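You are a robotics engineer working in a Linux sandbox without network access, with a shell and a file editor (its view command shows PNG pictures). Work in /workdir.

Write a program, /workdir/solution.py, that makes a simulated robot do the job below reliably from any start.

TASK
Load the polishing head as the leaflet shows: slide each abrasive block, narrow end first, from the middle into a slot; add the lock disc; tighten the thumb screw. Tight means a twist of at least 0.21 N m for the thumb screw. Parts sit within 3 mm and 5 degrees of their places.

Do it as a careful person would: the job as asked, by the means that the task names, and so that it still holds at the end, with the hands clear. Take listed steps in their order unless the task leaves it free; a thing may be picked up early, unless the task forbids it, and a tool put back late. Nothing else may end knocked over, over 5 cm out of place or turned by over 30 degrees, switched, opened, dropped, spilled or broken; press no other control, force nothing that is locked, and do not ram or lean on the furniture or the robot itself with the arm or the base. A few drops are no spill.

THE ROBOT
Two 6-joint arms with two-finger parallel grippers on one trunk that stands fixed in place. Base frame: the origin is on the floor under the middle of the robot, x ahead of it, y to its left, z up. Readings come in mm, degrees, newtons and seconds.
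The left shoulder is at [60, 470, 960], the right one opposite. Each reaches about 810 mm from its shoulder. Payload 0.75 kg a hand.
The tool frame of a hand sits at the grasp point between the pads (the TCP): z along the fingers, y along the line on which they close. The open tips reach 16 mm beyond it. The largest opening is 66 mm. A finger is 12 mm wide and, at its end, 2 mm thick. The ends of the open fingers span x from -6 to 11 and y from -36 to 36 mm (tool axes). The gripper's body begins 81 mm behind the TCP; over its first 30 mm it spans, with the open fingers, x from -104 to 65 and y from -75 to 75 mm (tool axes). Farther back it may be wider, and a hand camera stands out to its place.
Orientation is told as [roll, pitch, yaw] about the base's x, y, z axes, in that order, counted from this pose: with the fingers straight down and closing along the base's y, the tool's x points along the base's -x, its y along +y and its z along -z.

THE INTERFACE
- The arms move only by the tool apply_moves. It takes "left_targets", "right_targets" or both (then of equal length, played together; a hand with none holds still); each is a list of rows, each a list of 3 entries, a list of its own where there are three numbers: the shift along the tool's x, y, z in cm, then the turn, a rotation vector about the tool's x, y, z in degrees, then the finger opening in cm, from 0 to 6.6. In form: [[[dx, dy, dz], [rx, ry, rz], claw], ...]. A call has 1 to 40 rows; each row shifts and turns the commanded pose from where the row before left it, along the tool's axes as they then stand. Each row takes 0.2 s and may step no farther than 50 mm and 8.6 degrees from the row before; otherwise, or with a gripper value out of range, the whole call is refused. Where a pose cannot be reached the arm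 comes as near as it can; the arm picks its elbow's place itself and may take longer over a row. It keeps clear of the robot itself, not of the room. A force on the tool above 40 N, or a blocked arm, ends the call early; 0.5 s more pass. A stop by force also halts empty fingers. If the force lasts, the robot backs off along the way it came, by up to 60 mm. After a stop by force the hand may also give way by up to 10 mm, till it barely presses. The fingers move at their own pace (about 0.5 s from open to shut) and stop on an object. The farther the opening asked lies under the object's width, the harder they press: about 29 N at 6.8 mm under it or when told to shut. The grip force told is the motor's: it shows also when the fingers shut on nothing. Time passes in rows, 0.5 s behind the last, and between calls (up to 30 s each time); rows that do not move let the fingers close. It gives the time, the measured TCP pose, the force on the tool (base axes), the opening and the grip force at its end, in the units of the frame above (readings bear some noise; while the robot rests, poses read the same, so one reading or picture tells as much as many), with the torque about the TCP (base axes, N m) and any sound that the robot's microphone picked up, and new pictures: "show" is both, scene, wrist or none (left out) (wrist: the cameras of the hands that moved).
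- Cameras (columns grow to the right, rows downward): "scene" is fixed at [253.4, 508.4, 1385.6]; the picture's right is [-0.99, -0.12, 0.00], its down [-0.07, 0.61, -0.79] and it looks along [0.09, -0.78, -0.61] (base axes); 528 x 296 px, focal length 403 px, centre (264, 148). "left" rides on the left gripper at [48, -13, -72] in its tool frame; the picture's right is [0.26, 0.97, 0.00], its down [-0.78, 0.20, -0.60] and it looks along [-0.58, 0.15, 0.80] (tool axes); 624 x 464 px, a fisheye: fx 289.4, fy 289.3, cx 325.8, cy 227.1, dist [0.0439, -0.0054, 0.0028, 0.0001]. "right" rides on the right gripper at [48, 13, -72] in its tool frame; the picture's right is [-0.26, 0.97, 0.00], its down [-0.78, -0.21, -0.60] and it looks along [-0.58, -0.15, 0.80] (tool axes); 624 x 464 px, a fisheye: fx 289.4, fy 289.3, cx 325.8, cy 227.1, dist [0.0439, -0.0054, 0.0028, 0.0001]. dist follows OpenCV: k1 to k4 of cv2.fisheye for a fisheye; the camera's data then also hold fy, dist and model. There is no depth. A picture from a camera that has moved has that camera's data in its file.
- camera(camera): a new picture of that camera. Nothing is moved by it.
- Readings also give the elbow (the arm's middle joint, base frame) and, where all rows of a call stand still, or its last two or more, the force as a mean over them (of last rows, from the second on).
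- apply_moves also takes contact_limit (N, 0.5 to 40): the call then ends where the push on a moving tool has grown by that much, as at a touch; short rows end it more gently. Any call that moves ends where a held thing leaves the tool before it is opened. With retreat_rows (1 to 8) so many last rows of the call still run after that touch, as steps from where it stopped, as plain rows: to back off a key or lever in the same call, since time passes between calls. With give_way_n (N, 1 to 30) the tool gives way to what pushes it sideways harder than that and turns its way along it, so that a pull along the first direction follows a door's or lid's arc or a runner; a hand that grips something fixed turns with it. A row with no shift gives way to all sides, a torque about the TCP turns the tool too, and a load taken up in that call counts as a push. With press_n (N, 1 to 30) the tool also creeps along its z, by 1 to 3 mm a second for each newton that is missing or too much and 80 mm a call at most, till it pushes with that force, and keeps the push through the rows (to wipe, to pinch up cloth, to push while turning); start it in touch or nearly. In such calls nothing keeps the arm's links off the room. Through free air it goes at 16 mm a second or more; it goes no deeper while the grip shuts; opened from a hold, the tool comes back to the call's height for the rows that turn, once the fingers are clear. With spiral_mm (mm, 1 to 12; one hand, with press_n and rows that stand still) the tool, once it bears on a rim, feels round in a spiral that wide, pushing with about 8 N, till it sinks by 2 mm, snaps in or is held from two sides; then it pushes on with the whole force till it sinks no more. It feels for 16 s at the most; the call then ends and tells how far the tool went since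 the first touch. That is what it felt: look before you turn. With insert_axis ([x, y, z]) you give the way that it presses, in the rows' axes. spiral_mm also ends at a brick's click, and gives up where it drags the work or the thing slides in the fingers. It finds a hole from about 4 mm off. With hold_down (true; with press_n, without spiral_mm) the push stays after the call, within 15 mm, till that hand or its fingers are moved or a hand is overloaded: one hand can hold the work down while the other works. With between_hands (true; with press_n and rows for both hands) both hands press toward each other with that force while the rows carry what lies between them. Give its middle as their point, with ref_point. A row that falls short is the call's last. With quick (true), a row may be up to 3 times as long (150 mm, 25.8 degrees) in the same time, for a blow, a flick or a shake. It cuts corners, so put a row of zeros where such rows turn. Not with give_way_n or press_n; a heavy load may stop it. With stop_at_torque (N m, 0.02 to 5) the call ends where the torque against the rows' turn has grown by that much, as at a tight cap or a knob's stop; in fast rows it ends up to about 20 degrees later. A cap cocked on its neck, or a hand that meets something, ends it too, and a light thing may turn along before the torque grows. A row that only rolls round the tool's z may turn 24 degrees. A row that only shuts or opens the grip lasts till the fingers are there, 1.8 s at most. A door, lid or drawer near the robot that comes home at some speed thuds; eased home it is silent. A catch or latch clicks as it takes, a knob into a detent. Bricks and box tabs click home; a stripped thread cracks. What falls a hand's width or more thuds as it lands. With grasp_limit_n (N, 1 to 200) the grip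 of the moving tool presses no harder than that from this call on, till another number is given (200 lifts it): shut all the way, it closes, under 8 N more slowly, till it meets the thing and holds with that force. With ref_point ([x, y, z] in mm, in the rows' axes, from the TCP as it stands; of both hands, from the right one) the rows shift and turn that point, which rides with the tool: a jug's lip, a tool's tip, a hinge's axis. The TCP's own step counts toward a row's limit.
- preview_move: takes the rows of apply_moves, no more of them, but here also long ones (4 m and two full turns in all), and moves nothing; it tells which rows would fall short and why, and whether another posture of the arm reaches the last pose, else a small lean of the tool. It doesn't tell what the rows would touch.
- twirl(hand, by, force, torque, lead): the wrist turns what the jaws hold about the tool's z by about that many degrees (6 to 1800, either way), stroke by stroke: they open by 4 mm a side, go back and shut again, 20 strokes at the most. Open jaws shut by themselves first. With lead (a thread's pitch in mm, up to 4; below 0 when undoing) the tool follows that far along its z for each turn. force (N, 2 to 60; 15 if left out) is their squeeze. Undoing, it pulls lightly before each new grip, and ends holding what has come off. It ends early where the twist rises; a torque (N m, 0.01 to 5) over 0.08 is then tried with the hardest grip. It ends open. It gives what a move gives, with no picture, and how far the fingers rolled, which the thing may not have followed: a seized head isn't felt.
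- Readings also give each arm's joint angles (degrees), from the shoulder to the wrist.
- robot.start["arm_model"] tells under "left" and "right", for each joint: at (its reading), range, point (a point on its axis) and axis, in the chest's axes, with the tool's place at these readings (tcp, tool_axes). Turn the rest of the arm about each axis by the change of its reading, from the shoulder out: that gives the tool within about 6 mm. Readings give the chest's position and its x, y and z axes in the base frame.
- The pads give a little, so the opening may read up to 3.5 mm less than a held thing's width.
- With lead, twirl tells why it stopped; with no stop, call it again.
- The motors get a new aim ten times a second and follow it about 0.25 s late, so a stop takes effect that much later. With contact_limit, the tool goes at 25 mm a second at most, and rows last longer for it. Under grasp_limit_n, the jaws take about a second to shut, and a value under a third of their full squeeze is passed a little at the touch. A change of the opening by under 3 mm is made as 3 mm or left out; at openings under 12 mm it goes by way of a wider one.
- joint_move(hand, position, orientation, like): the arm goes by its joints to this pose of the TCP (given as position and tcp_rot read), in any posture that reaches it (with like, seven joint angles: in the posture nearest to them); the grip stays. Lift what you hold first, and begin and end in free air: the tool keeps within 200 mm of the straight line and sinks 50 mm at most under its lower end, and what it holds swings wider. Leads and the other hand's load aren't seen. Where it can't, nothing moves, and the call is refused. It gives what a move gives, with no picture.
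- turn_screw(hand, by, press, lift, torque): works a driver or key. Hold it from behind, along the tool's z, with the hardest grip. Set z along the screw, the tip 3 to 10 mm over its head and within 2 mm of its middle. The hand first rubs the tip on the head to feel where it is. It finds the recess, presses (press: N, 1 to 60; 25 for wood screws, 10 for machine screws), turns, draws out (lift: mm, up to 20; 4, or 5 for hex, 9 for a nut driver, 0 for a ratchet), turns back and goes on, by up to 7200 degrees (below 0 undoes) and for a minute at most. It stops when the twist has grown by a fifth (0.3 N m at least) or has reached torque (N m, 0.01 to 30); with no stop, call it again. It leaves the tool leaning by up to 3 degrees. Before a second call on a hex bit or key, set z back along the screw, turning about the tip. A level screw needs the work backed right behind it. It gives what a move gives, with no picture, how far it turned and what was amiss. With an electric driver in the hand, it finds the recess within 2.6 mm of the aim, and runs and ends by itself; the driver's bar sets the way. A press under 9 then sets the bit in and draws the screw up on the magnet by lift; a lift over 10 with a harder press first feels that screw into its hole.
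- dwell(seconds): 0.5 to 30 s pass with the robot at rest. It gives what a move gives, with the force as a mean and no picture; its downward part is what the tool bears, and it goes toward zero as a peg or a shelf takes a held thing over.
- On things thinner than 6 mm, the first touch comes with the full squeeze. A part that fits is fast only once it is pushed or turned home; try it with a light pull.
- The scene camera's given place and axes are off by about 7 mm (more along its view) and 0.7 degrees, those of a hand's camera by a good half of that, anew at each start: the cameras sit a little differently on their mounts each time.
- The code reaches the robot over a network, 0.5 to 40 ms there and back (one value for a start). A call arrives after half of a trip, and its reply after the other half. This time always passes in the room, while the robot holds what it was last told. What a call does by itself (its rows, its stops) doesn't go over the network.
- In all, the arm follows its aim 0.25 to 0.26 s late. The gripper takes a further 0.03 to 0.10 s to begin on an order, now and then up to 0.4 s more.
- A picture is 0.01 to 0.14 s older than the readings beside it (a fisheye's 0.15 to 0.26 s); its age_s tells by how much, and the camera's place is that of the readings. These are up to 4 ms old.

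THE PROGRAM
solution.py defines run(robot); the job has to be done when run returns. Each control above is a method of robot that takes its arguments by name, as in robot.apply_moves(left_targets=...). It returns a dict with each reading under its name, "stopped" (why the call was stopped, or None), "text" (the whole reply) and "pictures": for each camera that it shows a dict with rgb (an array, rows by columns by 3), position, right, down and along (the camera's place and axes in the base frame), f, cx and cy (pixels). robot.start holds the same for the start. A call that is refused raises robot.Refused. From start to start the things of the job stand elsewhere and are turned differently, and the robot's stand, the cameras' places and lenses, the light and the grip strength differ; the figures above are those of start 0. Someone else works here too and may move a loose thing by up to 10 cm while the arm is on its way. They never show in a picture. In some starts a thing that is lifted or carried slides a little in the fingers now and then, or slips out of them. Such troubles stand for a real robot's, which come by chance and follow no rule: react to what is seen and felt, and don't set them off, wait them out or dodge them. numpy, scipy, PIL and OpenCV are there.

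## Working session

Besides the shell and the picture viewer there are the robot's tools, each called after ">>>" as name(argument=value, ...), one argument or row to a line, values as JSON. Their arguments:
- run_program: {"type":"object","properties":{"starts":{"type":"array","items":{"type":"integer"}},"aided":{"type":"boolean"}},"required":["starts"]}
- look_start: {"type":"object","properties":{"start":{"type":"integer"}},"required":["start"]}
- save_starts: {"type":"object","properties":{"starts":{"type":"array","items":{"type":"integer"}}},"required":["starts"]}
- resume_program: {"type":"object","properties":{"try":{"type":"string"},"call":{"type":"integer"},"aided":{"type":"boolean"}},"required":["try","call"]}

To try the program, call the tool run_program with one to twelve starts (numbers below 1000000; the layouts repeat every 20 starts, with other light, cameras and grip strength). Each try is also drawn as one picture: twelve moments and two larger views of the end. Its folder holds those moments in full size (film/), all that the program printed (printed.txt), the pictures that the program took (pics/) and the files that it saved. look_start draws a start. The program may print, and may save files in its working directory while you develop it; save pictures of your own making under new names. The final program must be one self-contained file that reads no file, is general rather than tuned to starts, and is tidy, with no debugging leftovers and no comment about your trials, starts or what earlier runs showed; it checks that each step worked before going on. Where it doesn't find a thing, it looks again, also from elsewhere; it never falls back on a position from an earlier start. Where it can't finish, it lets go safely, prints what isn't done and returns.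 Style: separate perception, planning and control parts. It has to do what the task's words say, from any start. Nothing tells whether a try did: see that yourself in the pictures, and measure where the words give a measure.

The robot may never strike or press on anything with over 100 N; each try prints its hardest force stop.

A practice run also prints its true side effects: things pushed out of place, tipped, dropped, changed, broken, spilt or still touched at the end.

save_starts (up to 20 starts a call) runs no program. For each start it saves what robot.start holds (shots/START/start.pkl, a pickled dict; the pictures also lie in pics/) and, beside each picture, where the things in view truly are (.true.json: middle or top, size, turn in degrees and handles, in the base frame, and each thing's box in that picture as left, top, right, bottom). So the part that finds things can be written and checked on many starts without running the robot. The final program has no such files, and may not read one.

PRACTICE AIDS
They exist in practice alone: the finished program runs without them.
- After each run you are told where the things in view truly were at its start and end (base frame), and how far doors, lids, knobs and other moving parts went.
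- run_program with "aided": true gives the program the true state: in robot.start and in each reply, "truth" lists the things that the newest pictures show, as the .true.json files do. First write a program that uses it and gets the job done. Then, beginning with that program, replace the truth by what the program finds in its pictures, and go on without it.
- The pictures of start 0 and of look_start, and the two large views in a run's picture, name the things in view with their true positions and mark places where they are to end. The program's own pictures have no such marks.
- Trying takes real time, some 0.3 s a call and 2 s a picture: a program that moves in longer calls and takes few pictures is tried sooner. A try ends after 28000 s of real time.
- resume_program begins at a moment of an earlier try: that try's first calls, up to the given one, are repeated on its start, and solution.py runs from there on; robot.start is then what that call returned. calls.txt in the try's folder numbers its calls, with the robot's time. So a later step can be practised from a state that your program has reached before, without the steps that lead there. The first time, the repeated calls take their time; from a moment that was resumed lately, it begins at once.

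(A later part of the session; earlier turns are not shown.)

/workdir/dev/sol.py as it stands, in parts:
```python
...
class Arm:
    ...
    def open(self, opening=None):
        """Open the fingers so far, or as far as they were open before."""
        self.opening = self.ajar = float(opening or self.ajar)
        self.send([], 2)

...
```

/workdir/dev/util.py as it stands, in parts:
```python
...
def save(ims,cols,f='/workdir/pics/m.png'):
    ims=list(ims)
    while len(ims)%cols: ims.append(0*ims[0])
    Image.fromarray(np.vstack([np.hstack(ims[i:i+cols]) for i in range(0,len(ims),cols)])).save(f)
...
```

>>> run_program(
  starts=[79,80,81,82,83,84,86,87,88,89,91,310],
)

```text
start 79: the program ran to its end; ended at 996 s after 478 calls; force stops 0; side effects: none; picture: runs/055_start79/film.png
truly, at the start (base frame, mm): abrasive block middle [362.0, 127.0, 740.0], turned -77.0 degrees; abrasive block middle [347.0, -49.0, 740.0], turned 43.0 degrees; abrasive block middle [337.0, -161.0, 740.0], turned -56.0 degrees; abrasive block middle [320.0, -260.0, 740.0], turned -81.0 degrees; abrasive block middle [379.0, -330.0, 740.0], turned -62.0 degrees; abrasive block middle [588.0, -309.0, 740.0], turned 97.0 degrees; lock disc middle [458.0, 0.0, 729.0], turned -90.0 degrees; thumb screw middle [450.0, 112.0, 744.0], turned -79.0 degrees; screw holder middle [450.0, 112.0, 734.0], turned -76.0 degrees; polishing head middle [525.0, -160.0, 746.0], turned -90.0 degrees; laid stone strip middle [603.0, 52.0, 728.0], turned 44.0 degrees
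truly, at the end (base frame, mm): abrasive block middle [468.0, -194.0, 784.0], turned -150.0 degrees; abrasive block middle [583.0, -127.0, 784.0], turned 30.0 degrees; abrasive block middle [525.0, -226.0, 784.0], turned -90.0 degrees; abrasive block middle [526.0, -93.0, 784.0], turned 90.0 degrees; abrasive block middle [583.0, -193.0, 784.0], turned -30.0 degrees; abrasive block middle [467.0, -127.0, 784.0], turned 150.0 degrees; lock disc middle [525.0, -159.0, 773.0], turned 179.0 degrees; thumb screw middle [525.0, -160.0, 779.0], turned -101.0 degrees; broken stone strip middle [583.0, 429.0, 724.0], turned -28.0 degrees; polishing head middle [525.0, -160.0, 746.0], turned -90.0 degrees
The thumb screw is tight at 0.44 N m

start 80: the program ran to its end; ended at 953 s after 447 calls; force stops 0; side effects: none; picture: runs/055_start80/film.png
truly, at the start (base frame, mm): abrasive block middle [316.0, 36.0, 740.0], turned -73.0 degrees; abrasive block middle [306.0, -84.0, 740.0], turned -110.0 degrees; abrasive block middle [272.0, -147.0, 740.0], turned 5.0 degrees; abrasive block middle [290.0, -214.0, 740.0], turned 103.0 degrees; abrasive block middle [329.0, -339.0, 740.0], turned 56.0 degrees; abrasive block middle [434.0, -370.0, 740.0], turned 149.0 degrees; lock disc middle [408.0, -50.0, 729.0], turned -90.0 degrees; thumb screw middle [447.0, 43.0, 744.0], turned -117.0 degrees; screw holder middle [447.0, 43.0, 734.0], turned -114.0 degrees; laid stone strip middle [553.0, 2.0, 728.0], turned 44.0 degrees; laid stone strip middle [555.0, 107.0, 728.0], turned 44.0 degrees; laid stone strip middle [566.0, 54.0, 728.0], turned -46.0 degrees; laid stone strip middle [577.0, 1.0, 728.0], turned 44.0 degrees; laid stone strip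 middle [579.0, 106.0, 728.0], turned 44.0 degrees; laid stone strip middle [590.0, 53.0, 728.0], turned -46.0 degrees; laid stone strip middle [568.0, 159.0, 728.0], turned -46.0 degrees
truly, at the end (base frame, mm): abrasive block middle [417.0, -243.0, 784.0], turned -150.0 degrees; abrasive block middle [533.0, -177.0, 784.0], turned 30.0 degrees; abrasive block middle [418.0, -177.0, 784.0], turned 150.0 degrees; abrasive block middle [532.0, -244.0, 784.0], turned -30.0 degrees; abrasive block middle [476.0, -277.0, 784.0], turned -90.0 degrees; abrasive block middle [476.0, -144.0, 784.0], turned 90.0 degrees; lock disc middle [475.0, -210.0, 773.0], turned -120.0 degrees; thumb screw middle [475.0, -210.0, 779.0], turned -48.0 degrees; polishing head middle [475.0, -210.0, 746.0], turned -90.0 degrees
Setback: the block does not stand in line with its slot
The thumb screw is tight at 0.44 N m

start 81: the program ran to its end; ended at 1215 s after 573 calls; force stops 0; side effects: none; picture: runs/055_start81/film.png
truly, at the start (base frame, mm): abrasive block middle [358.0, 179.0, 740.0], turned -112.0 degrees; abrasive block middle [301.0, 83.0, 740.0], turned -121.0 degrees; abrasive block middle [326.0, -39.0, 740.0], turned -73.0 degrees; abrasive block middle [301.0, -160.0, 740.0], turned -123.0 degrees; abrasive block middle [307.0, -277.0, 740.0], turned 84.0 degrees; abrasive block middle [416.0, -274.0, 740.0], turned -18.0 degrees; lock disc middle [412.0, 59.0, 729.0], turned -84.0 degrees; thumb screw middle [446.0, 162.0, 744.0], turned -116.0 degrees; polishing head middle [475.0, -110.0, 746.0], turned -90.0 degrees; screw holder middle [446.0, 162.0, 734.0], turned -113.0 degrees; leaflet middle [759.0, -145.0, 853.0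], turned -90.0 degrees; laid stone strip middle [553.0, 102.0, 728.0], turned 44.0 degrees; laid stone strip middle [566.0, 154.0, 728.0], turned -46.0 degrees; laid stone strip middle [577.0, 101.0, 728.0], turned 44.0 degrees; laid stone strip middle [555.0, 207.0, 728.0], turned 44.0 degrees; laid stone strip middle [590.0, 154.0, 728.0], turned -46.0 degrees
truly, at the end (base frame, mm): abrasive block middle [417.0, -143.0, 784.0], turned -150.0 degrees; abrasive block middle [533.0, -77.0, 784.0], turned 30.0 degrees; abrasive block middle [418.0, -76.0, 784.0], turned 150.0 degrees; abrasive block middle [476.0, -43.0, 784.0], turned 90.0 degrees; lock disc middle [476.0, -109.0, 773.0], turned -34.0 degrees; broken stone strip middle [533.0, 479.0, 724.0], turned -28.0 degrees; laid stone strip middle [571.0, 365.0, 728.0], turned -46.0 degrees; laid stone strip middle [558.0, 312.0, 728.0], turned 44.0 degrees; polishing head middle [475.0, -110.0, 746.0], turned -90.0 degrees; laid stone strip middle [594.0, 364.0, 728.0], turned -46.0 degrees; laid stone strip middle [581.0, 312.0, 728.0], turned 44.0 degrees; screw holder middle [447.0, 160.0, 734.0], turned -113.0 degrees
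The thumb screw is tight at 0.37 N m

start 82: the program ran to its end; ended at 1077 s after 511 calls; force stops 0; side effects: none; picture: runs/055_start82/film.png
truly, at the start (base frame, mm): abrasive block middle [362.0, 127.0, 740.0], turned -89.0 degrees; abrasive block middle [361.0, 49.0, 740.0], turned -108.0 degrees; abrasive block middle [369.0, -110.0, 740.0], turned -97.0 degrees; abrasive block middle [377.0, -226.0, 740.0], turned -9.0 degrees; abrasive block middle [329.0, -292.0, 740.0], turned -74.0 degrees; abrasive block middle [488.0, -338.0, 740.0], turned -143.0 degrees; lock disc middle [455.0, 5.0, 729.0], turned -92.0 degrees; thumb screw middle [448.0, 103.0, 744.0], turned -90.0 degrees; screw holder middle [448.0, 103.0, 734.0], turned -87.0 degrees; polishing head middle [525.0, -160.0, 746.0], turned -90.0 degrees; laid stone strip middle [603.0, 52.0, 728.0], turned 44.0 degrees; laid stone strip middle [616.0, 104.0, 728.0], turned -46.0 degrees; laid stone strip middle [605.0, 157.0, 728.0], turned 44.0 degrees; laid stone strip middle [627.0, 51.0, 728.0], turned 44.0 degrees; laid stone strip middle [640.0, 103.0, 728.0], turned -46.0 degrees; laid stone strip middle [629.0, 156.0, 728.0], turned 44.0 degrees
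truly, at the end (base frame, mm): abrasive block middle [468.0, -194.0, 784.0], turned -150.0 degrees; abrasive block middle [582.0, -126.0, 784.0], turned 30.0 degrees; abrasive block middle [583.0, -193.0, 784.0], turned -30.0 degrees; abrasive block middle [526.0, -94.0, 784.0], turned 90.0 degrees; abrasive block middle [525.0, -226.0, 784.0], turned -89.0 degrees; abrasive block middle [467.0, -127.0, 784.0], turned 150.0 degrees; lock disc middle [524.0, -161.0, 773.0], turned 174.0 degrees; thumb screw middle [525.0, -160.0, 779.0], turned -47.0 degrees; broken stone strip middle [583.0, 428.0, 724.0], turned -28.0 degrees; polishing head middle [525.0, -160.0, 746.0], turned -90.0 degrees
The thumb screw is tight at 0.38 N m

start 83: the program ran to its end; ended at 894 s after 434 calls; force stops 0; side effects: none; picture: runs/055_start83/film.png
truly, at the start (base frame, mm): abrasive block middle [299.0, 6.0, 740.0], turned -107.0 degrees; abrasive block middle [277.0, -69.0, 740.0], turned -96.0 degrees; abrasive block middle [333.0, -115.0, 740.0], turned -85.0 degrees; abrasive block middle [336.0, -228.0, 740.0], turned -175.0 degrees; abrasive block middle [387.0, -359.0, 740.0], turned -19.0 degrees; abrasive block middle [488.0, -365.0, 740.0], turned -21.0 degrees; lock disc middle [413.0, -40.0, 729.0], turned -88.0 degrees; thumb screw middle [388.0, 85.0, 744.0], turned -68.0 degrees; screw holder middle [388.0, 85.0, 734.0], turned -65.0 degrees; polishing head middle [475.0, -210.0, 746.0], turned -90.0 degrees; laid stone strip middle [553.0, 2.0, 728.0], turned 44.0 degrees; laid stone strip middle [566.0, 54.0, 728.0], turned -46.0 degrees; laid stone strip middle [555.0, 107.0, 728.0], turned 44.0 degrees; laid stone strip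 middle [577.0, 1.0, 728.0], turned 44.0 degrees; laid stone strip middle [579.0, 107.0, 728.0], turned 44.0 degrees; laid stone strip middle [590.0, 54.0, 728.0], turned -46.0 degrees
truly, at the end (base frame, mm): abrasive block middle [418.0, -244.0, 784.0], turned -150.0 degrees; abrasive block middle [418.0, -176.0, 784.0], turned 150.0 degrees; abrasive block middle [532.0, -176.0, 784.0], turned 30.0 degrees; abrasive block middle [533.0, -243.0, 784.0], turned -30.0 degrees; abrasive block middle [476.0, -144.0, 784.0], turned 90.0 degrees; abrasive block middle [475.0, -276.0, 784.0], turned -90.0 degrees; lock disc middle [475.0, -210.0, 773.0], turned -117.0 degrees; thumb screw middle [475.0, -210.0, 779.0], turned -101.0 degrees; polishing head middle [475.0, -210.0, 746.0], turned -90.0 degrees; broken stone strip middle [533.0, 379.0, 724.0], turned -28.0 degrees
The thumb screw is tight at 0.44 N m

start 84: the program ran to its end; ended at 1002 s after 461 calls; force stops 0; side effects: none; picture: runs/055_start84/film.png
truly, at the start (base frame, mm): abrasive block middle [246.0, 141.0, 740.0], turned -67.0 degrees; abrasive block middle [242.0, 66.0, 740.0], turned 47.0 degrees; abrasive block middle [262.0, -98.0, 740.0], turned -96.0 degrees; abrasive block middle [246.0, -190.0, 740.0], turned 14.0 degrees; abrasive block middle [243.0, -272.0, 740.0], turned 138.0 degrees; abrasive block middle [370.0, -299.0, 740.0], turned -17.0 degrees; lock disc middle [358.0, 50.0, 729.0], turned -90.0 degrees; thumb screw middle [345.0, 158.0, 744.0], turned -86.0 degrees; screw holder middle [345.0, 158.0, 734.0], turned -83.0 degrees; polishing head middle [425.0, -110.0, 746.0], turned -90.0 degrees; laid stone strip middle [503.0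, 102.0, 728.0], turned 44.0 degrees; laid stone strip middle [527.0, 101.0, 728.0], turned 44.0 degrees; laid stone strip middle [516.0, 154.0, 728.0], turned -46.0 degrees; laid stone strip middle [551.0, 101.0, 728.0], turned 44.0 degrees; laid stone strip middle [505.0, 207.0, 728.0], turned 44.0 degrees; laid stone strip middle [540.0, 153.0, 728.0], turned -46.0 degrees
truly, at the end (base frame, mm): abrasive block middle [368.0, -76.0, 784.0], turned 150.0 degrees; abrasive block middle [483.0, -77.0, 784.0], turned 30.0 degrees; abrasive block middle [426.0, -44.0, 784.0], turned 90.0 degrees; abrasive block middle [367.0, -143.0, 784.0], turned -150.0 degrees; abrasive block middle [483.0, -143.0, 784.0], turned -30.0 degrees; abrasive block middle [425.0, -177.0, 784.0], turned -90.0 degrees; lock disc middle [425.0, -109.0, 773.0], turned -1.0 degrees; thumb screw middle [425.0, -110.0, 779.0], turned -4.0 degrees; laid stone strip middle [568.0, 363.0, 728.0], turned -46.0 degrees; polishing head middle [425.0, -110.0, 746.0], turned -90.0 degrees; screw holder middle [345.0, 159.0, 734.0], turned -83.0 degrees; laid stone strip middle [518.0, 259.0, 728.0], turned -46.0 degrees; laid stone strip middle [555.0, 311.0, 728.0], turned 44.0 degrees; laid stone strip middle [592.0, 363.0, 728.0], turned -46.0 degrees; laid stone strip middle [542.0, 259.0, 728.0], turned -46.0 degrees; laid stone strip middle [579.0, 311.0, 728.0], turned 44.0 degrees
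The thumb screw is tight at 0.43 N m

start 86: the program ran to its end; ended at 1022 s after 505 calls; force stops 0; side effects: none; picture: runs/055_start86/film.png
truly, at the start (base frame, mm): abrasive block middle [255.0, 56.0, 740.0], turned -105.0 degrees; abrasive block middle [236.0, -20.0, 740.0], turned -108.0 degrees; abrasive block middle [274.0, -99.0, 740.0], turned -97.0 degrees; abrasive block middle [259.0, -206.0, 740.0], turned 164.0 degrees; abrasive block middle [268.0, -309.0, 740.0], turned 59.0 degrees; abrasive block middle [426.0, -325.0, 740.0], turned 155.0 degrees; lock disc middle [358.0, 0.0, 729.0], turned -90.0 degrees; thumb screw middle [344.0, 113.0, 744.0], turned -71.0 degrees; polishing head middle [425.0, -160.0, 746.0], turned -90.0 degrees; screw holder middle [344.0, 113.0, 734.0], turned -68.0 degrees; laid stone strip middle [503.0, 52.0, 728.0], turned 44.0 degrees; laid stone strip middle [516.0, 104.0, 728.0], turned -46.0 degrees; laid stone strip middle [527.0, 51.0, 728.0], turned 44.0 degrees; laid stone strip middle [505.0, 157.0, 728.0], turned 44.0 degrees; leaflet middle [697.0, -191.0, 853.0], turned -89.0 degrees; laid stone strip middle [540.0, 103.0, 728.0], turned -46.0 degrees
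truly, at the end (base frame, mm): abrasive block middle [483.0, -127.0, 784.0], turned 30.0 degrees; abrasive block middle [367.0, -193.0, 784.0], turned -150.0 degrees; abrasive block middle [483.0, -193.0, 784.0], turned -30.0 degrees; abrasive block middle [425.0, -93.0, 784.0], turned 90.0 degrees; abrasive block middle [367.0, -127.0, 784.0], turned 150.0 degrees; abrasive block middle [426.0, -226.0, 784.0], turned -90.0 degrees; lock disc middle [426.0, -159.0, 773.0], turned 4.0 degrees; thumb screw middle [425.0, -160.0, 779.0], turned -106.0 degrees; broken stone strip middle [483.0, 428.0, 724.0], turned -28.0 degrees; polishing head middle [425.0, -160.0, 746.0], turned -90.0 degrees; laid stone strip middle [521.0, 314.0, 728.0], turned -46.0 degrees; nail brush middle [595.0, 455.0, 737.0], turned -98.0 degrees; laid stone strip middle [545.0, 314.0, 728.0], turned -46.0 degrees; laid stone strip middle [508.0, 262.0, 728.0], turned 44.0 degrees; laid stone strip middle [531.0, 262.0, 728.0], turned 44.0 degrees; laid stone strip middle [568.0, 313.0, 728.0], turned -46.0 degrees
Setback: the right arm was stopped: stopped in row 7 (right hand): the held thing left the tool; the commanded pose is now the measured one
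Setback: the right arm was stopped: stopped in row 4 (right hand): the held thing left the tool; the commanded pose is now the measured one
The thumb screw is tight at 0.34 N m

start 87: the program ran to its end; ended at 1062 s after 508 calls; force stops 0; side effects: none; picture: runs/055_start87/film.png
truly, at the start (base frame, mm): abrasive block middle [457.0, 163.0, 740.0], turned -97.0 degrees; abrasive block middle [371.0, -17.0, 740.0], turned 47.0 degrees; abrasive block middle [356.0, -108.0, 740.0], turned -68.0 degrees; abrasive block middle [360.0, -174.0, 740.0], turned -88.0 degrees; abrasive block middle [349.0, -310.0, 740.0], turned -145.0 degrees; abrasive block middle [530.0, -326.0, 740.0], turned 51.0 degrees; lock disc middle [480.0, 4.0, 729.0], turned -87.0 degrees; thumb screw middle [447.0, 93.0, 744.0], turned -93.0 degrees; screw holder middle [447.0, 93.0, 734.0], turned -90.0 degrees; polishing head middle [525.0, -160.0, 746.0], turned -90.0 degrees; laid stone strip middle [603.0, 52.0, 728.0], turned 44.0 degrees; laid stone strip middle [605.0, 157.0, 728.0], turned 44.0 degrees; laid stone strip middle [616.0, 104.0, 728.0], turned -46.0 degrees; laid stone strip middle [627.0, 51.0, 728.0], turned 44.0 degrees; laid stone strip middle [629.0, 156.0, 728.0], turned 44.0 degrees; laid stone strip middle [618.0, 209.0, 728.0], turned -46.0 degrees
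truly, at the end (base frame, mm): abrasive block middle [468.0, -194.0, 784.0], turned -150.0 degrees; abrasive block middle [526.0, -226.0, 784.0], turned -90.0 degrees; abrasive block middle [582.0, -126.0, 784.0], turned 30.0 degrees; abrasive block middle [467.0, -127.0, 784.0], turned 150.0 degrees; abrasive block middle [583.0, -193.0, 784.0], turned -30.0 degrees; abrasive block middle [525.0, -94.0, 784.0], turned 90.0 degrees; lock disc middle [525.0, -160.0, 773.0], turned 4.0 degrees; thumb screw middle [525.0, -160.0, 779.0], turned 174.0 degrees; polishing head middle [525.0, -160.0, 746.0], turned -90.0 degrees
The thumb screw is tight at 0.36 N m

start 88: the program ran to its end; ended at 967 s after 458 calls; force stops 0; side effects: none; picture: runs/055_start88/film.png
truly, at the start (base frame, mm): abrasive block middle [317.0, 148.0, 740.0], turned -74.0 degrees; abrasive block middle [288.0, 64.0, 740.0], turned 50.0 degrees; abrasive block middle [299.0, -23.0, 740.0], turned 96.0 degrees; abrasive block middle [296.0, -140.0, 740.0], turned 14.0 degrees; abrasive block middle [317.0, -274.0, 740.0], turned -173.0 degrees; abrasive block middle [389.0, -294.0, 740.0], turned 36.0 degrees; lock disc middle [404.0, 53.0, 729.0], turned -91.0 degrees; thumb screw middle [449.0, 155.0, 744.0], turned -92.0 degrees; screw holder middle [449.0, 155.0, 734.0], turned -89.0 degrees; polishing head middle [475.0, -110.0, 746.0], turned -90.0 degrees; laid stone strip middle [553.0, 102.0, 728.0], turned 44.0 degrees; laid stone strip middle [566.0, 154.0, 728.0], turned -46.0 degrees; laid stone strip middle [555.0, 207.0, 728.0], turned 44.0 degrees; laid stone strip middle [577.0, 101.0, 728.0], turned 44.0 degrees; laid stone strip middle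 [590.0, 153.0, 728.0], turned -46.0 degrees; laid stone strip middle [579.0, 206.0, 728.0], turned 44.0 degrees
truly, at the end (base frame, mm): abrasive block middle [417.0, -143.0, 784.0], turned -150.0 degrees; abrasive block middle [532.0, -76.0, 784.0], turned 30.0 degrees; abrasive block middle [533.0, -143.0, 784.0], turned -30.0 degrees; abrasive block middle [418.0, -77.0, 784.0], turned 150.0 degrees; abrasive block middle [474.0, -176.0, 784.0], turned -90.0 degrees; abrasive block middle [476.0, -44.0, 784.0], turned 90.0 degrees; lock disc middle [475.0, -111.0, 773.0], turned 179.0 degrees; thumb screw middle [475.0, -110.0, 779.0], turned -57.0 degrees; broken stone strip middle [533.0, 478.0, 724.0], turned -28.0 degrees; laid stone strip middle [571.0, 364.0, 728.0], turned -46.0 degrees; laid stone strip middle [558.0, 312.0, 728.0], turned 44.0 degrees; polishing head middle [475.0, -110.0, 746.0], turned -90.0 degrees; laid stone strip middle [595.0, 364.0, 728.0], turned -46.0 degrees; laid stone strip middle [581.0, 312.0, 728.0], turned 44.0 degrees; screw holder middle [449.0, 155.0, 734.0], turned -89.0 degrees
The thumb screw is tight at 0.33 N m

start 89: the program ran to its end; ended at 938 s after 443 calls; force stops 0; side effects: none; picture: runs/055_start89/film.png
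truly, at the start (base frame, mm): abrasive block middle [288.0, 96.0, 740.0], turned -74.0 degrees; abrasive block middle [305.0, 14.0, 740.0], turned -33.0 degrees; abrasive block middle [285.0, -85.0, 740.0], turned -99.0 degrees; abrasive block middle [332.0, -183.0, 740.0], turned -13.0 degrees; abrasive block middle [295.0, -277.0, 740.0], turned 9.0 degrees; abrasive block middle [341.0, -336.0, 740.0], turned -7.0 degrees; lock disc middle [415.0, 5.0, 729.0], turned -82.0 degrees; thumb screw middle [400.0, 124.0, 744.0], turned -105.0 degrees; screw holder middle [400.0, 124.0, 734.0], turned -102.0 degrees; polishing head middle [475.0, -160.0, 746.0], turned -90.0 degrees; laid stone strip middle [553.0, 52.0, 728.0], turned 44.0 degrees; laid stone strip middle [566.0, 104.0, 728.0], turned -46.0 degrees; laid stone strip middle [555.0, 157.0, 728.0], turned 44.0 degrees; leaflet middle [722.0, -196.0, 853.0], turned -88.0 degrees; laid stone strip middle [577.0, 51.0, 728.0], turned 44.0 degrees; laid stone strip middle [590.0, 104.0, 728.0], turned -46.0 degrees
truly, at the end (base frame, mm): abrasive block middle [418.0, -194.0, 784.0], turned -150.0 degrees; abrasive block middle [418.0, -126.0, 784.0], turned 150.0 degrees; abrasive block middle [475.0, -93.0, 784.0], turned 90.0 degrees; abrasive block middle [532.0, -126.0, 784.0], turned 30.0 degrees; abrasive block middle [476.0, -226.0, 784.0], turned -90.0 degrees; abrasive block middle [532.0, -194.0, 784.0], turned -30.0 degrees; lock disc middle [476.0, -159.0, 773.0], turned -110.0 degrees; thumb screw middle [475.0, -160.0, 779.0], turned -38.0 degrees; broken stone strip middle [533.0, 429.0, 724.0], turned -28.0 degrees; polishing head middle [475.0, -160.0, 746.0], turned -90.0 degrees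; laid stone strip middle [571.0, 315.0, 728.0], turned -46.0 degrees; laid stone strip middle [558.0, 262.0, 728.0], turned 44.0 degrees; laid stone strip middle [594.0, 314.0, 728.0], turned -46.0 degrees; nail brush middle [645.0, 455.0, 737.0], turned -98.0 degrees
The thumb screw is tight at 0.48 N m

start 91: the program ran to its end; ended at 970 s after 461 calls; force stops 0; side effects: none; picture: runs/055_start91/film.png
truly, at the start (base frame, mm): abrasive block middle [295.0, 55.0, 740.0], turned -94.0 degrees; abrasive block middle [269.0, -40.0, 740.0], turned 18.0 degrees; abrasive block middle [371.0, -39.0, 740.0], turned -69.0 degrees; abrasive block middle [276.0, -168.0, 740.0], turned 92.0 degrees; abrasive block middle [258.0, -310.0, 740.0], turned -26.0 degrees; abrasive block middle [348.0, -366.0, 740.0], turned 42.0 degrees; lock disc middle [331.0, 157.0, 729.0], turned -109.0 degrees; thumb screw middle [409.0, 60.0, 744.0], turned -90.0 degrees; polishing head middle [425.0, -210.0, 746.0], turned -90.0 degrees; screw holder middle [409.0, 60.0, 734.0], turned -87.0 degrees; laid stone strip middle [505.0, 107.0, 728.0], turned 44.0 degrees; laid stone strip middle [516.0, 54.0, 728.0], turned -46.0 degrees; laid stone strip middle [503.0, 2.0, 728.0], turned 44.0 degrees; laid stone strip middle [529.0, 106.0, 728.0], turned 44.0 degrees; laid stone strip middle [518.0, 159.0, 728.0], turned -46.0 degrees; laid stone strip middle [540.0, 53.0, 728.0], turned -46.0 degrees
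truly, at the end (base frame, mm): abrasive block middle [482.0, -176.0, 784.0], turned 30.0 degrees; abrasive block middle [425.0, -144.0, 784.0], turned 90.0 degrees; abrasive block middle [425.0, -277.0, 784.0], turned -90.0 degrees; abrasive block middle [367.0, -177.0, 784.0], turned 150.0 degrees; abrasive block middle [368.0, -244.0, 784.0], turned -150.0 degrees; abrasive block middle [483.0, -243.0, 784.0], turned -30.0 degrees; lock disc middle [425.0, -210.0, 773.0], turned 164.0 degrees; thumb screw middle [425.0, -210.0, 779.0], turned -107.0 degrees; polishing head middle [425.0, -210.0, 746.0], turned -90.0 degrees; broken stone strip middle [483.0, 378.0, 724.0], turned -28.0 degrees; nail brush middle [595.0, 405.0, 737.0], turned -98.0 degrees; laid stone strip middle [521.0, 264.0, 728.0], turned -46.0 degrees; laid stone strip middle [545.0, 264.0, 728.0], turned -46.0 degrees; laid stone strip middle [508.0, 212.0, 728.0], turned 44.0 degrees
The thumb screw is tight at 0.38 N m

start 310: the program ran to its end; ended at 1364 s after 718 calls; force stops 0; side effects: none; picture: runs/055_start310/film.png
truly, at the start (base frame, mm): abrasive block middle [438.0, 180.0, 740.0], turned -106.0 degrees; abrasive block middle [405.0, 25.0, 740.0], turned -96.0 degrees; abrasive block middle [389.0, -70.0, 740.0], turned -89.0 degrees; abrasive block middle [422.0, -136.0, 740.0], turned -98.0 degrees; abrasive block middle [509.0, -260.0, 740.0], turned 159.0 degrees; abrasive block middle [647.0, -276.0, 740.0], turned 130.0 degrees; lock disc middle [515.0, 56.0, 729.0], turned -166.0 degrees; thumb screw middle [547.0, 195.0, 744.0], turned -108.0 degrees; screw holder middle [547.0, 195.0, 734.0], turned -105.0 degrees; polishing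 head middle [575.0, -110.0, 746.0], turned -90.0 degrees; laid stone strip middle [653.0, 102.0, 728.0], turned 44.0 degrees; laid stone strip middle [666.0, 154.0, 728.0], turned -46.0 degrees; laid stone strip middle [655.0, 207.0, 728.0], turned 44.0 degrees; laid stone strip middle [677.0, 101.0, 728.0], turned 44.0 degrees
truly, at the end (base frame, mm): abrasive block middle [633.0, -77.0, 784.0], turned 30.0 degrees; abrasive block middle [633.0, -143.0, 784.0], turned -30.0 degrees; abrasive block middle [576.0, -176.0, 784.0], turned -90.0 degrees; abrasive block middle [576.0, -43.0, 784.0], turned 90.0 degrees; abrasive block middle [517.0, -77.0, 784.0], turned 150.0 degrees; abrasive block middle [518.0, -143.0, 784.0], turned -150.0 degrees; lock disc middle [575.0, -109.0, 773.0], turned -138.0 degrees; thumb screw middle [575.0, -110.0, 779.0], turned -93.0 degrees; broken stone strip middle [633.0, 479.0, 724.0], turned -28.0 degrees
The thumb screw is tight at 0.38 N m
```

```bash
cd /workdir; ls runs/055_start81; ls runs/055_start81/pics | tail -12; ls runs/055_start81/film; tail -15 runs/055_start81/calls.txt | cut -c1-200; cat dev/t55.py
```

```text
calls.txt
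film
film.png
pics
printed.txt
solution.py
573_right.json
573_right.png
604_right.json
604_right.png
610_left.json
610_left.png
613_left.json
613_left.png
620_left.json
620_left.png
625_left.json
625_left.png
00_0s.png
01_46s.png
02_89s.png
03_142s.png
04_203s.png
05_285s.png
06_399s.png
07_554s.png
08_768s.png
09_902s.png
10_1056s.png
11_1215s.png
559 1187.3 s apply_moves
560 1188.5 s apply_moves
561 1190.0 s apply_moves
562 1193.1 s apply_moves
563 1194.5 s apply_moves
564 1195.2 s apply_moves
565 1198.5 s apply_moves
566 1199.5 s apply_moves
567 1200.4 s apply_moves
568 1202.7 s apply_moves
569 1203.5 s apply_moves
570 1205.1 s apply_moves
571 1206.0 s apply_moves
572 1209.0 s apply_moves
573 1214.5 s apply_moves
from util import *
import sys
run=sys.argv[1];ns=sys.argv[2].split(',')
ims=[]
for n in ns:
    im=np.array(Image.open(f'/workdir/runs/{run}/pics/{int(n):03d}_right.png').convert('RGB'))
    im=cv2.resize((255*(im/255.)**.7).astype('uint8'),None,fx=.5,fy=.5,interpolation=cv2.INTER_AREA)
    cv2.putText(im,n,(4,16),0,.55,(255,255,0),2);ims.append(im)
save(ims,6)
```

View /workdir/runs/055_start81/film.png

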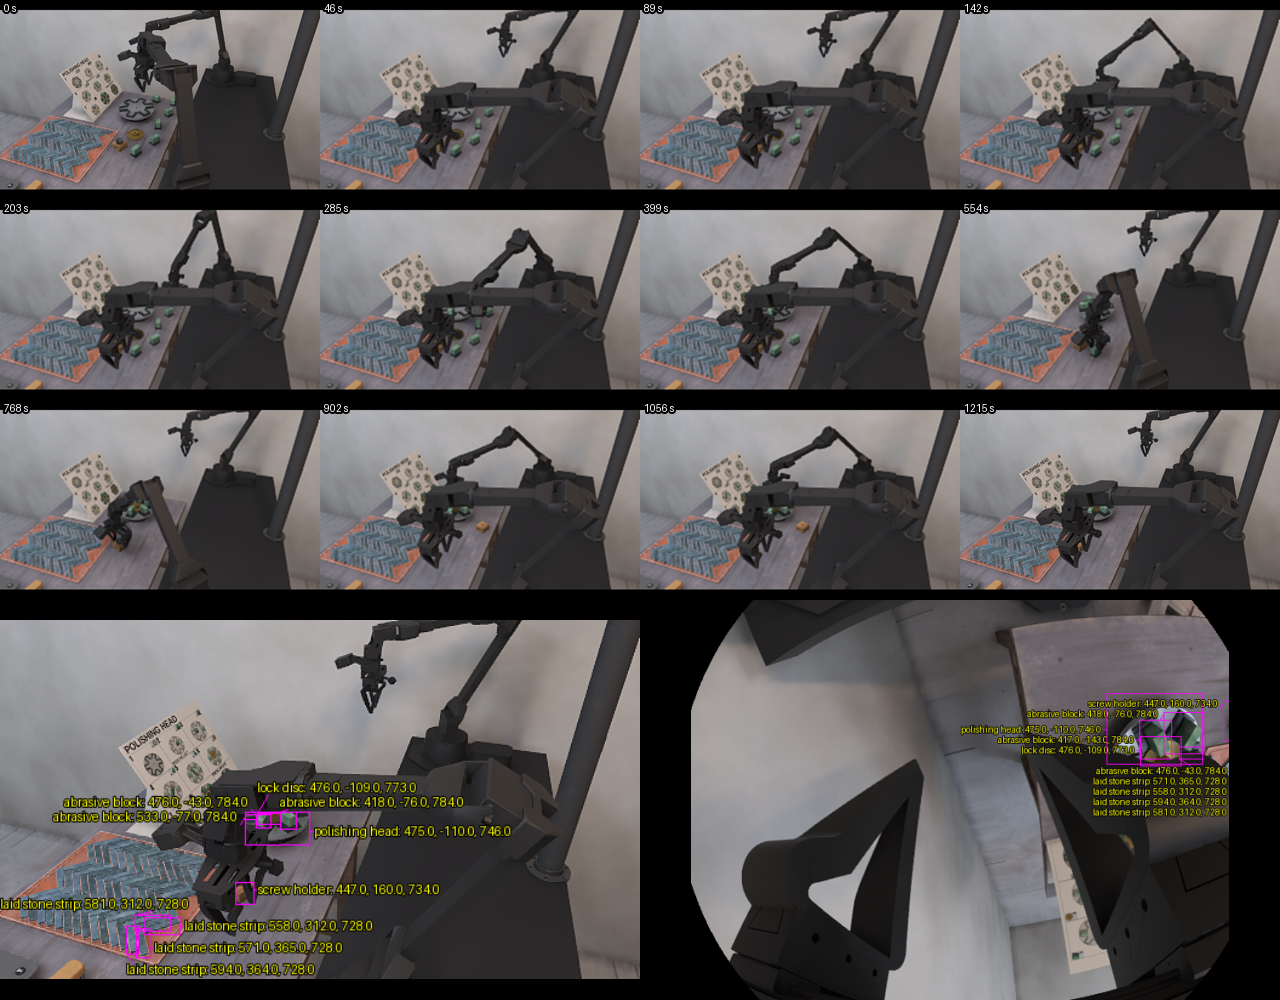

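```bash
cd /workdir/dev; ls ../runs/055_start81/pics/*.png | tail -9; OMP_NUM_THREADS=1 python - <<'E'
from util import *
import glob
fs=sorted(glob.glob('/workdir/runs/055_start81/pics/*.png'))[-6:]
ims=[]
for f in fs:
    im=np.array(Image.open(f).convert('RGB'))
    im=(255*(im/255.)**.7).astype('uint8')
    cv2.putText(im,f.split('/')[-1],(4,16),0,.55,(255,255,0),2);ims.append(im)
save(ims,3)
E
ls ../runs/054_start250/pics/*.png | tail -6
```

```text
../runs/055_start81/pics/516_right.png
../runs/055_start81/pics/535_right.png
../runs/055_start81/pics/554_right.png
../runs/055_start81/pics/573_right.png
../runs/055_start81/pics/604_right.png
../runs/055_start81/pics/610_left.png
../runs/055_start81/pics/613_left.png
../runs/055_start81/pics/620_left.png
../runs/055_start81/pics/625_left.png
../runs/054_start250/pics/751_right.png
../runs/054_start250/pics/781_right.png
../runs/054_start250/pics/787_left.png
../runs/054_start250/pics/790_left.png
../runs/054_start250/pics/799_left.png
../runs/054_start250/pics/804_left.png
```

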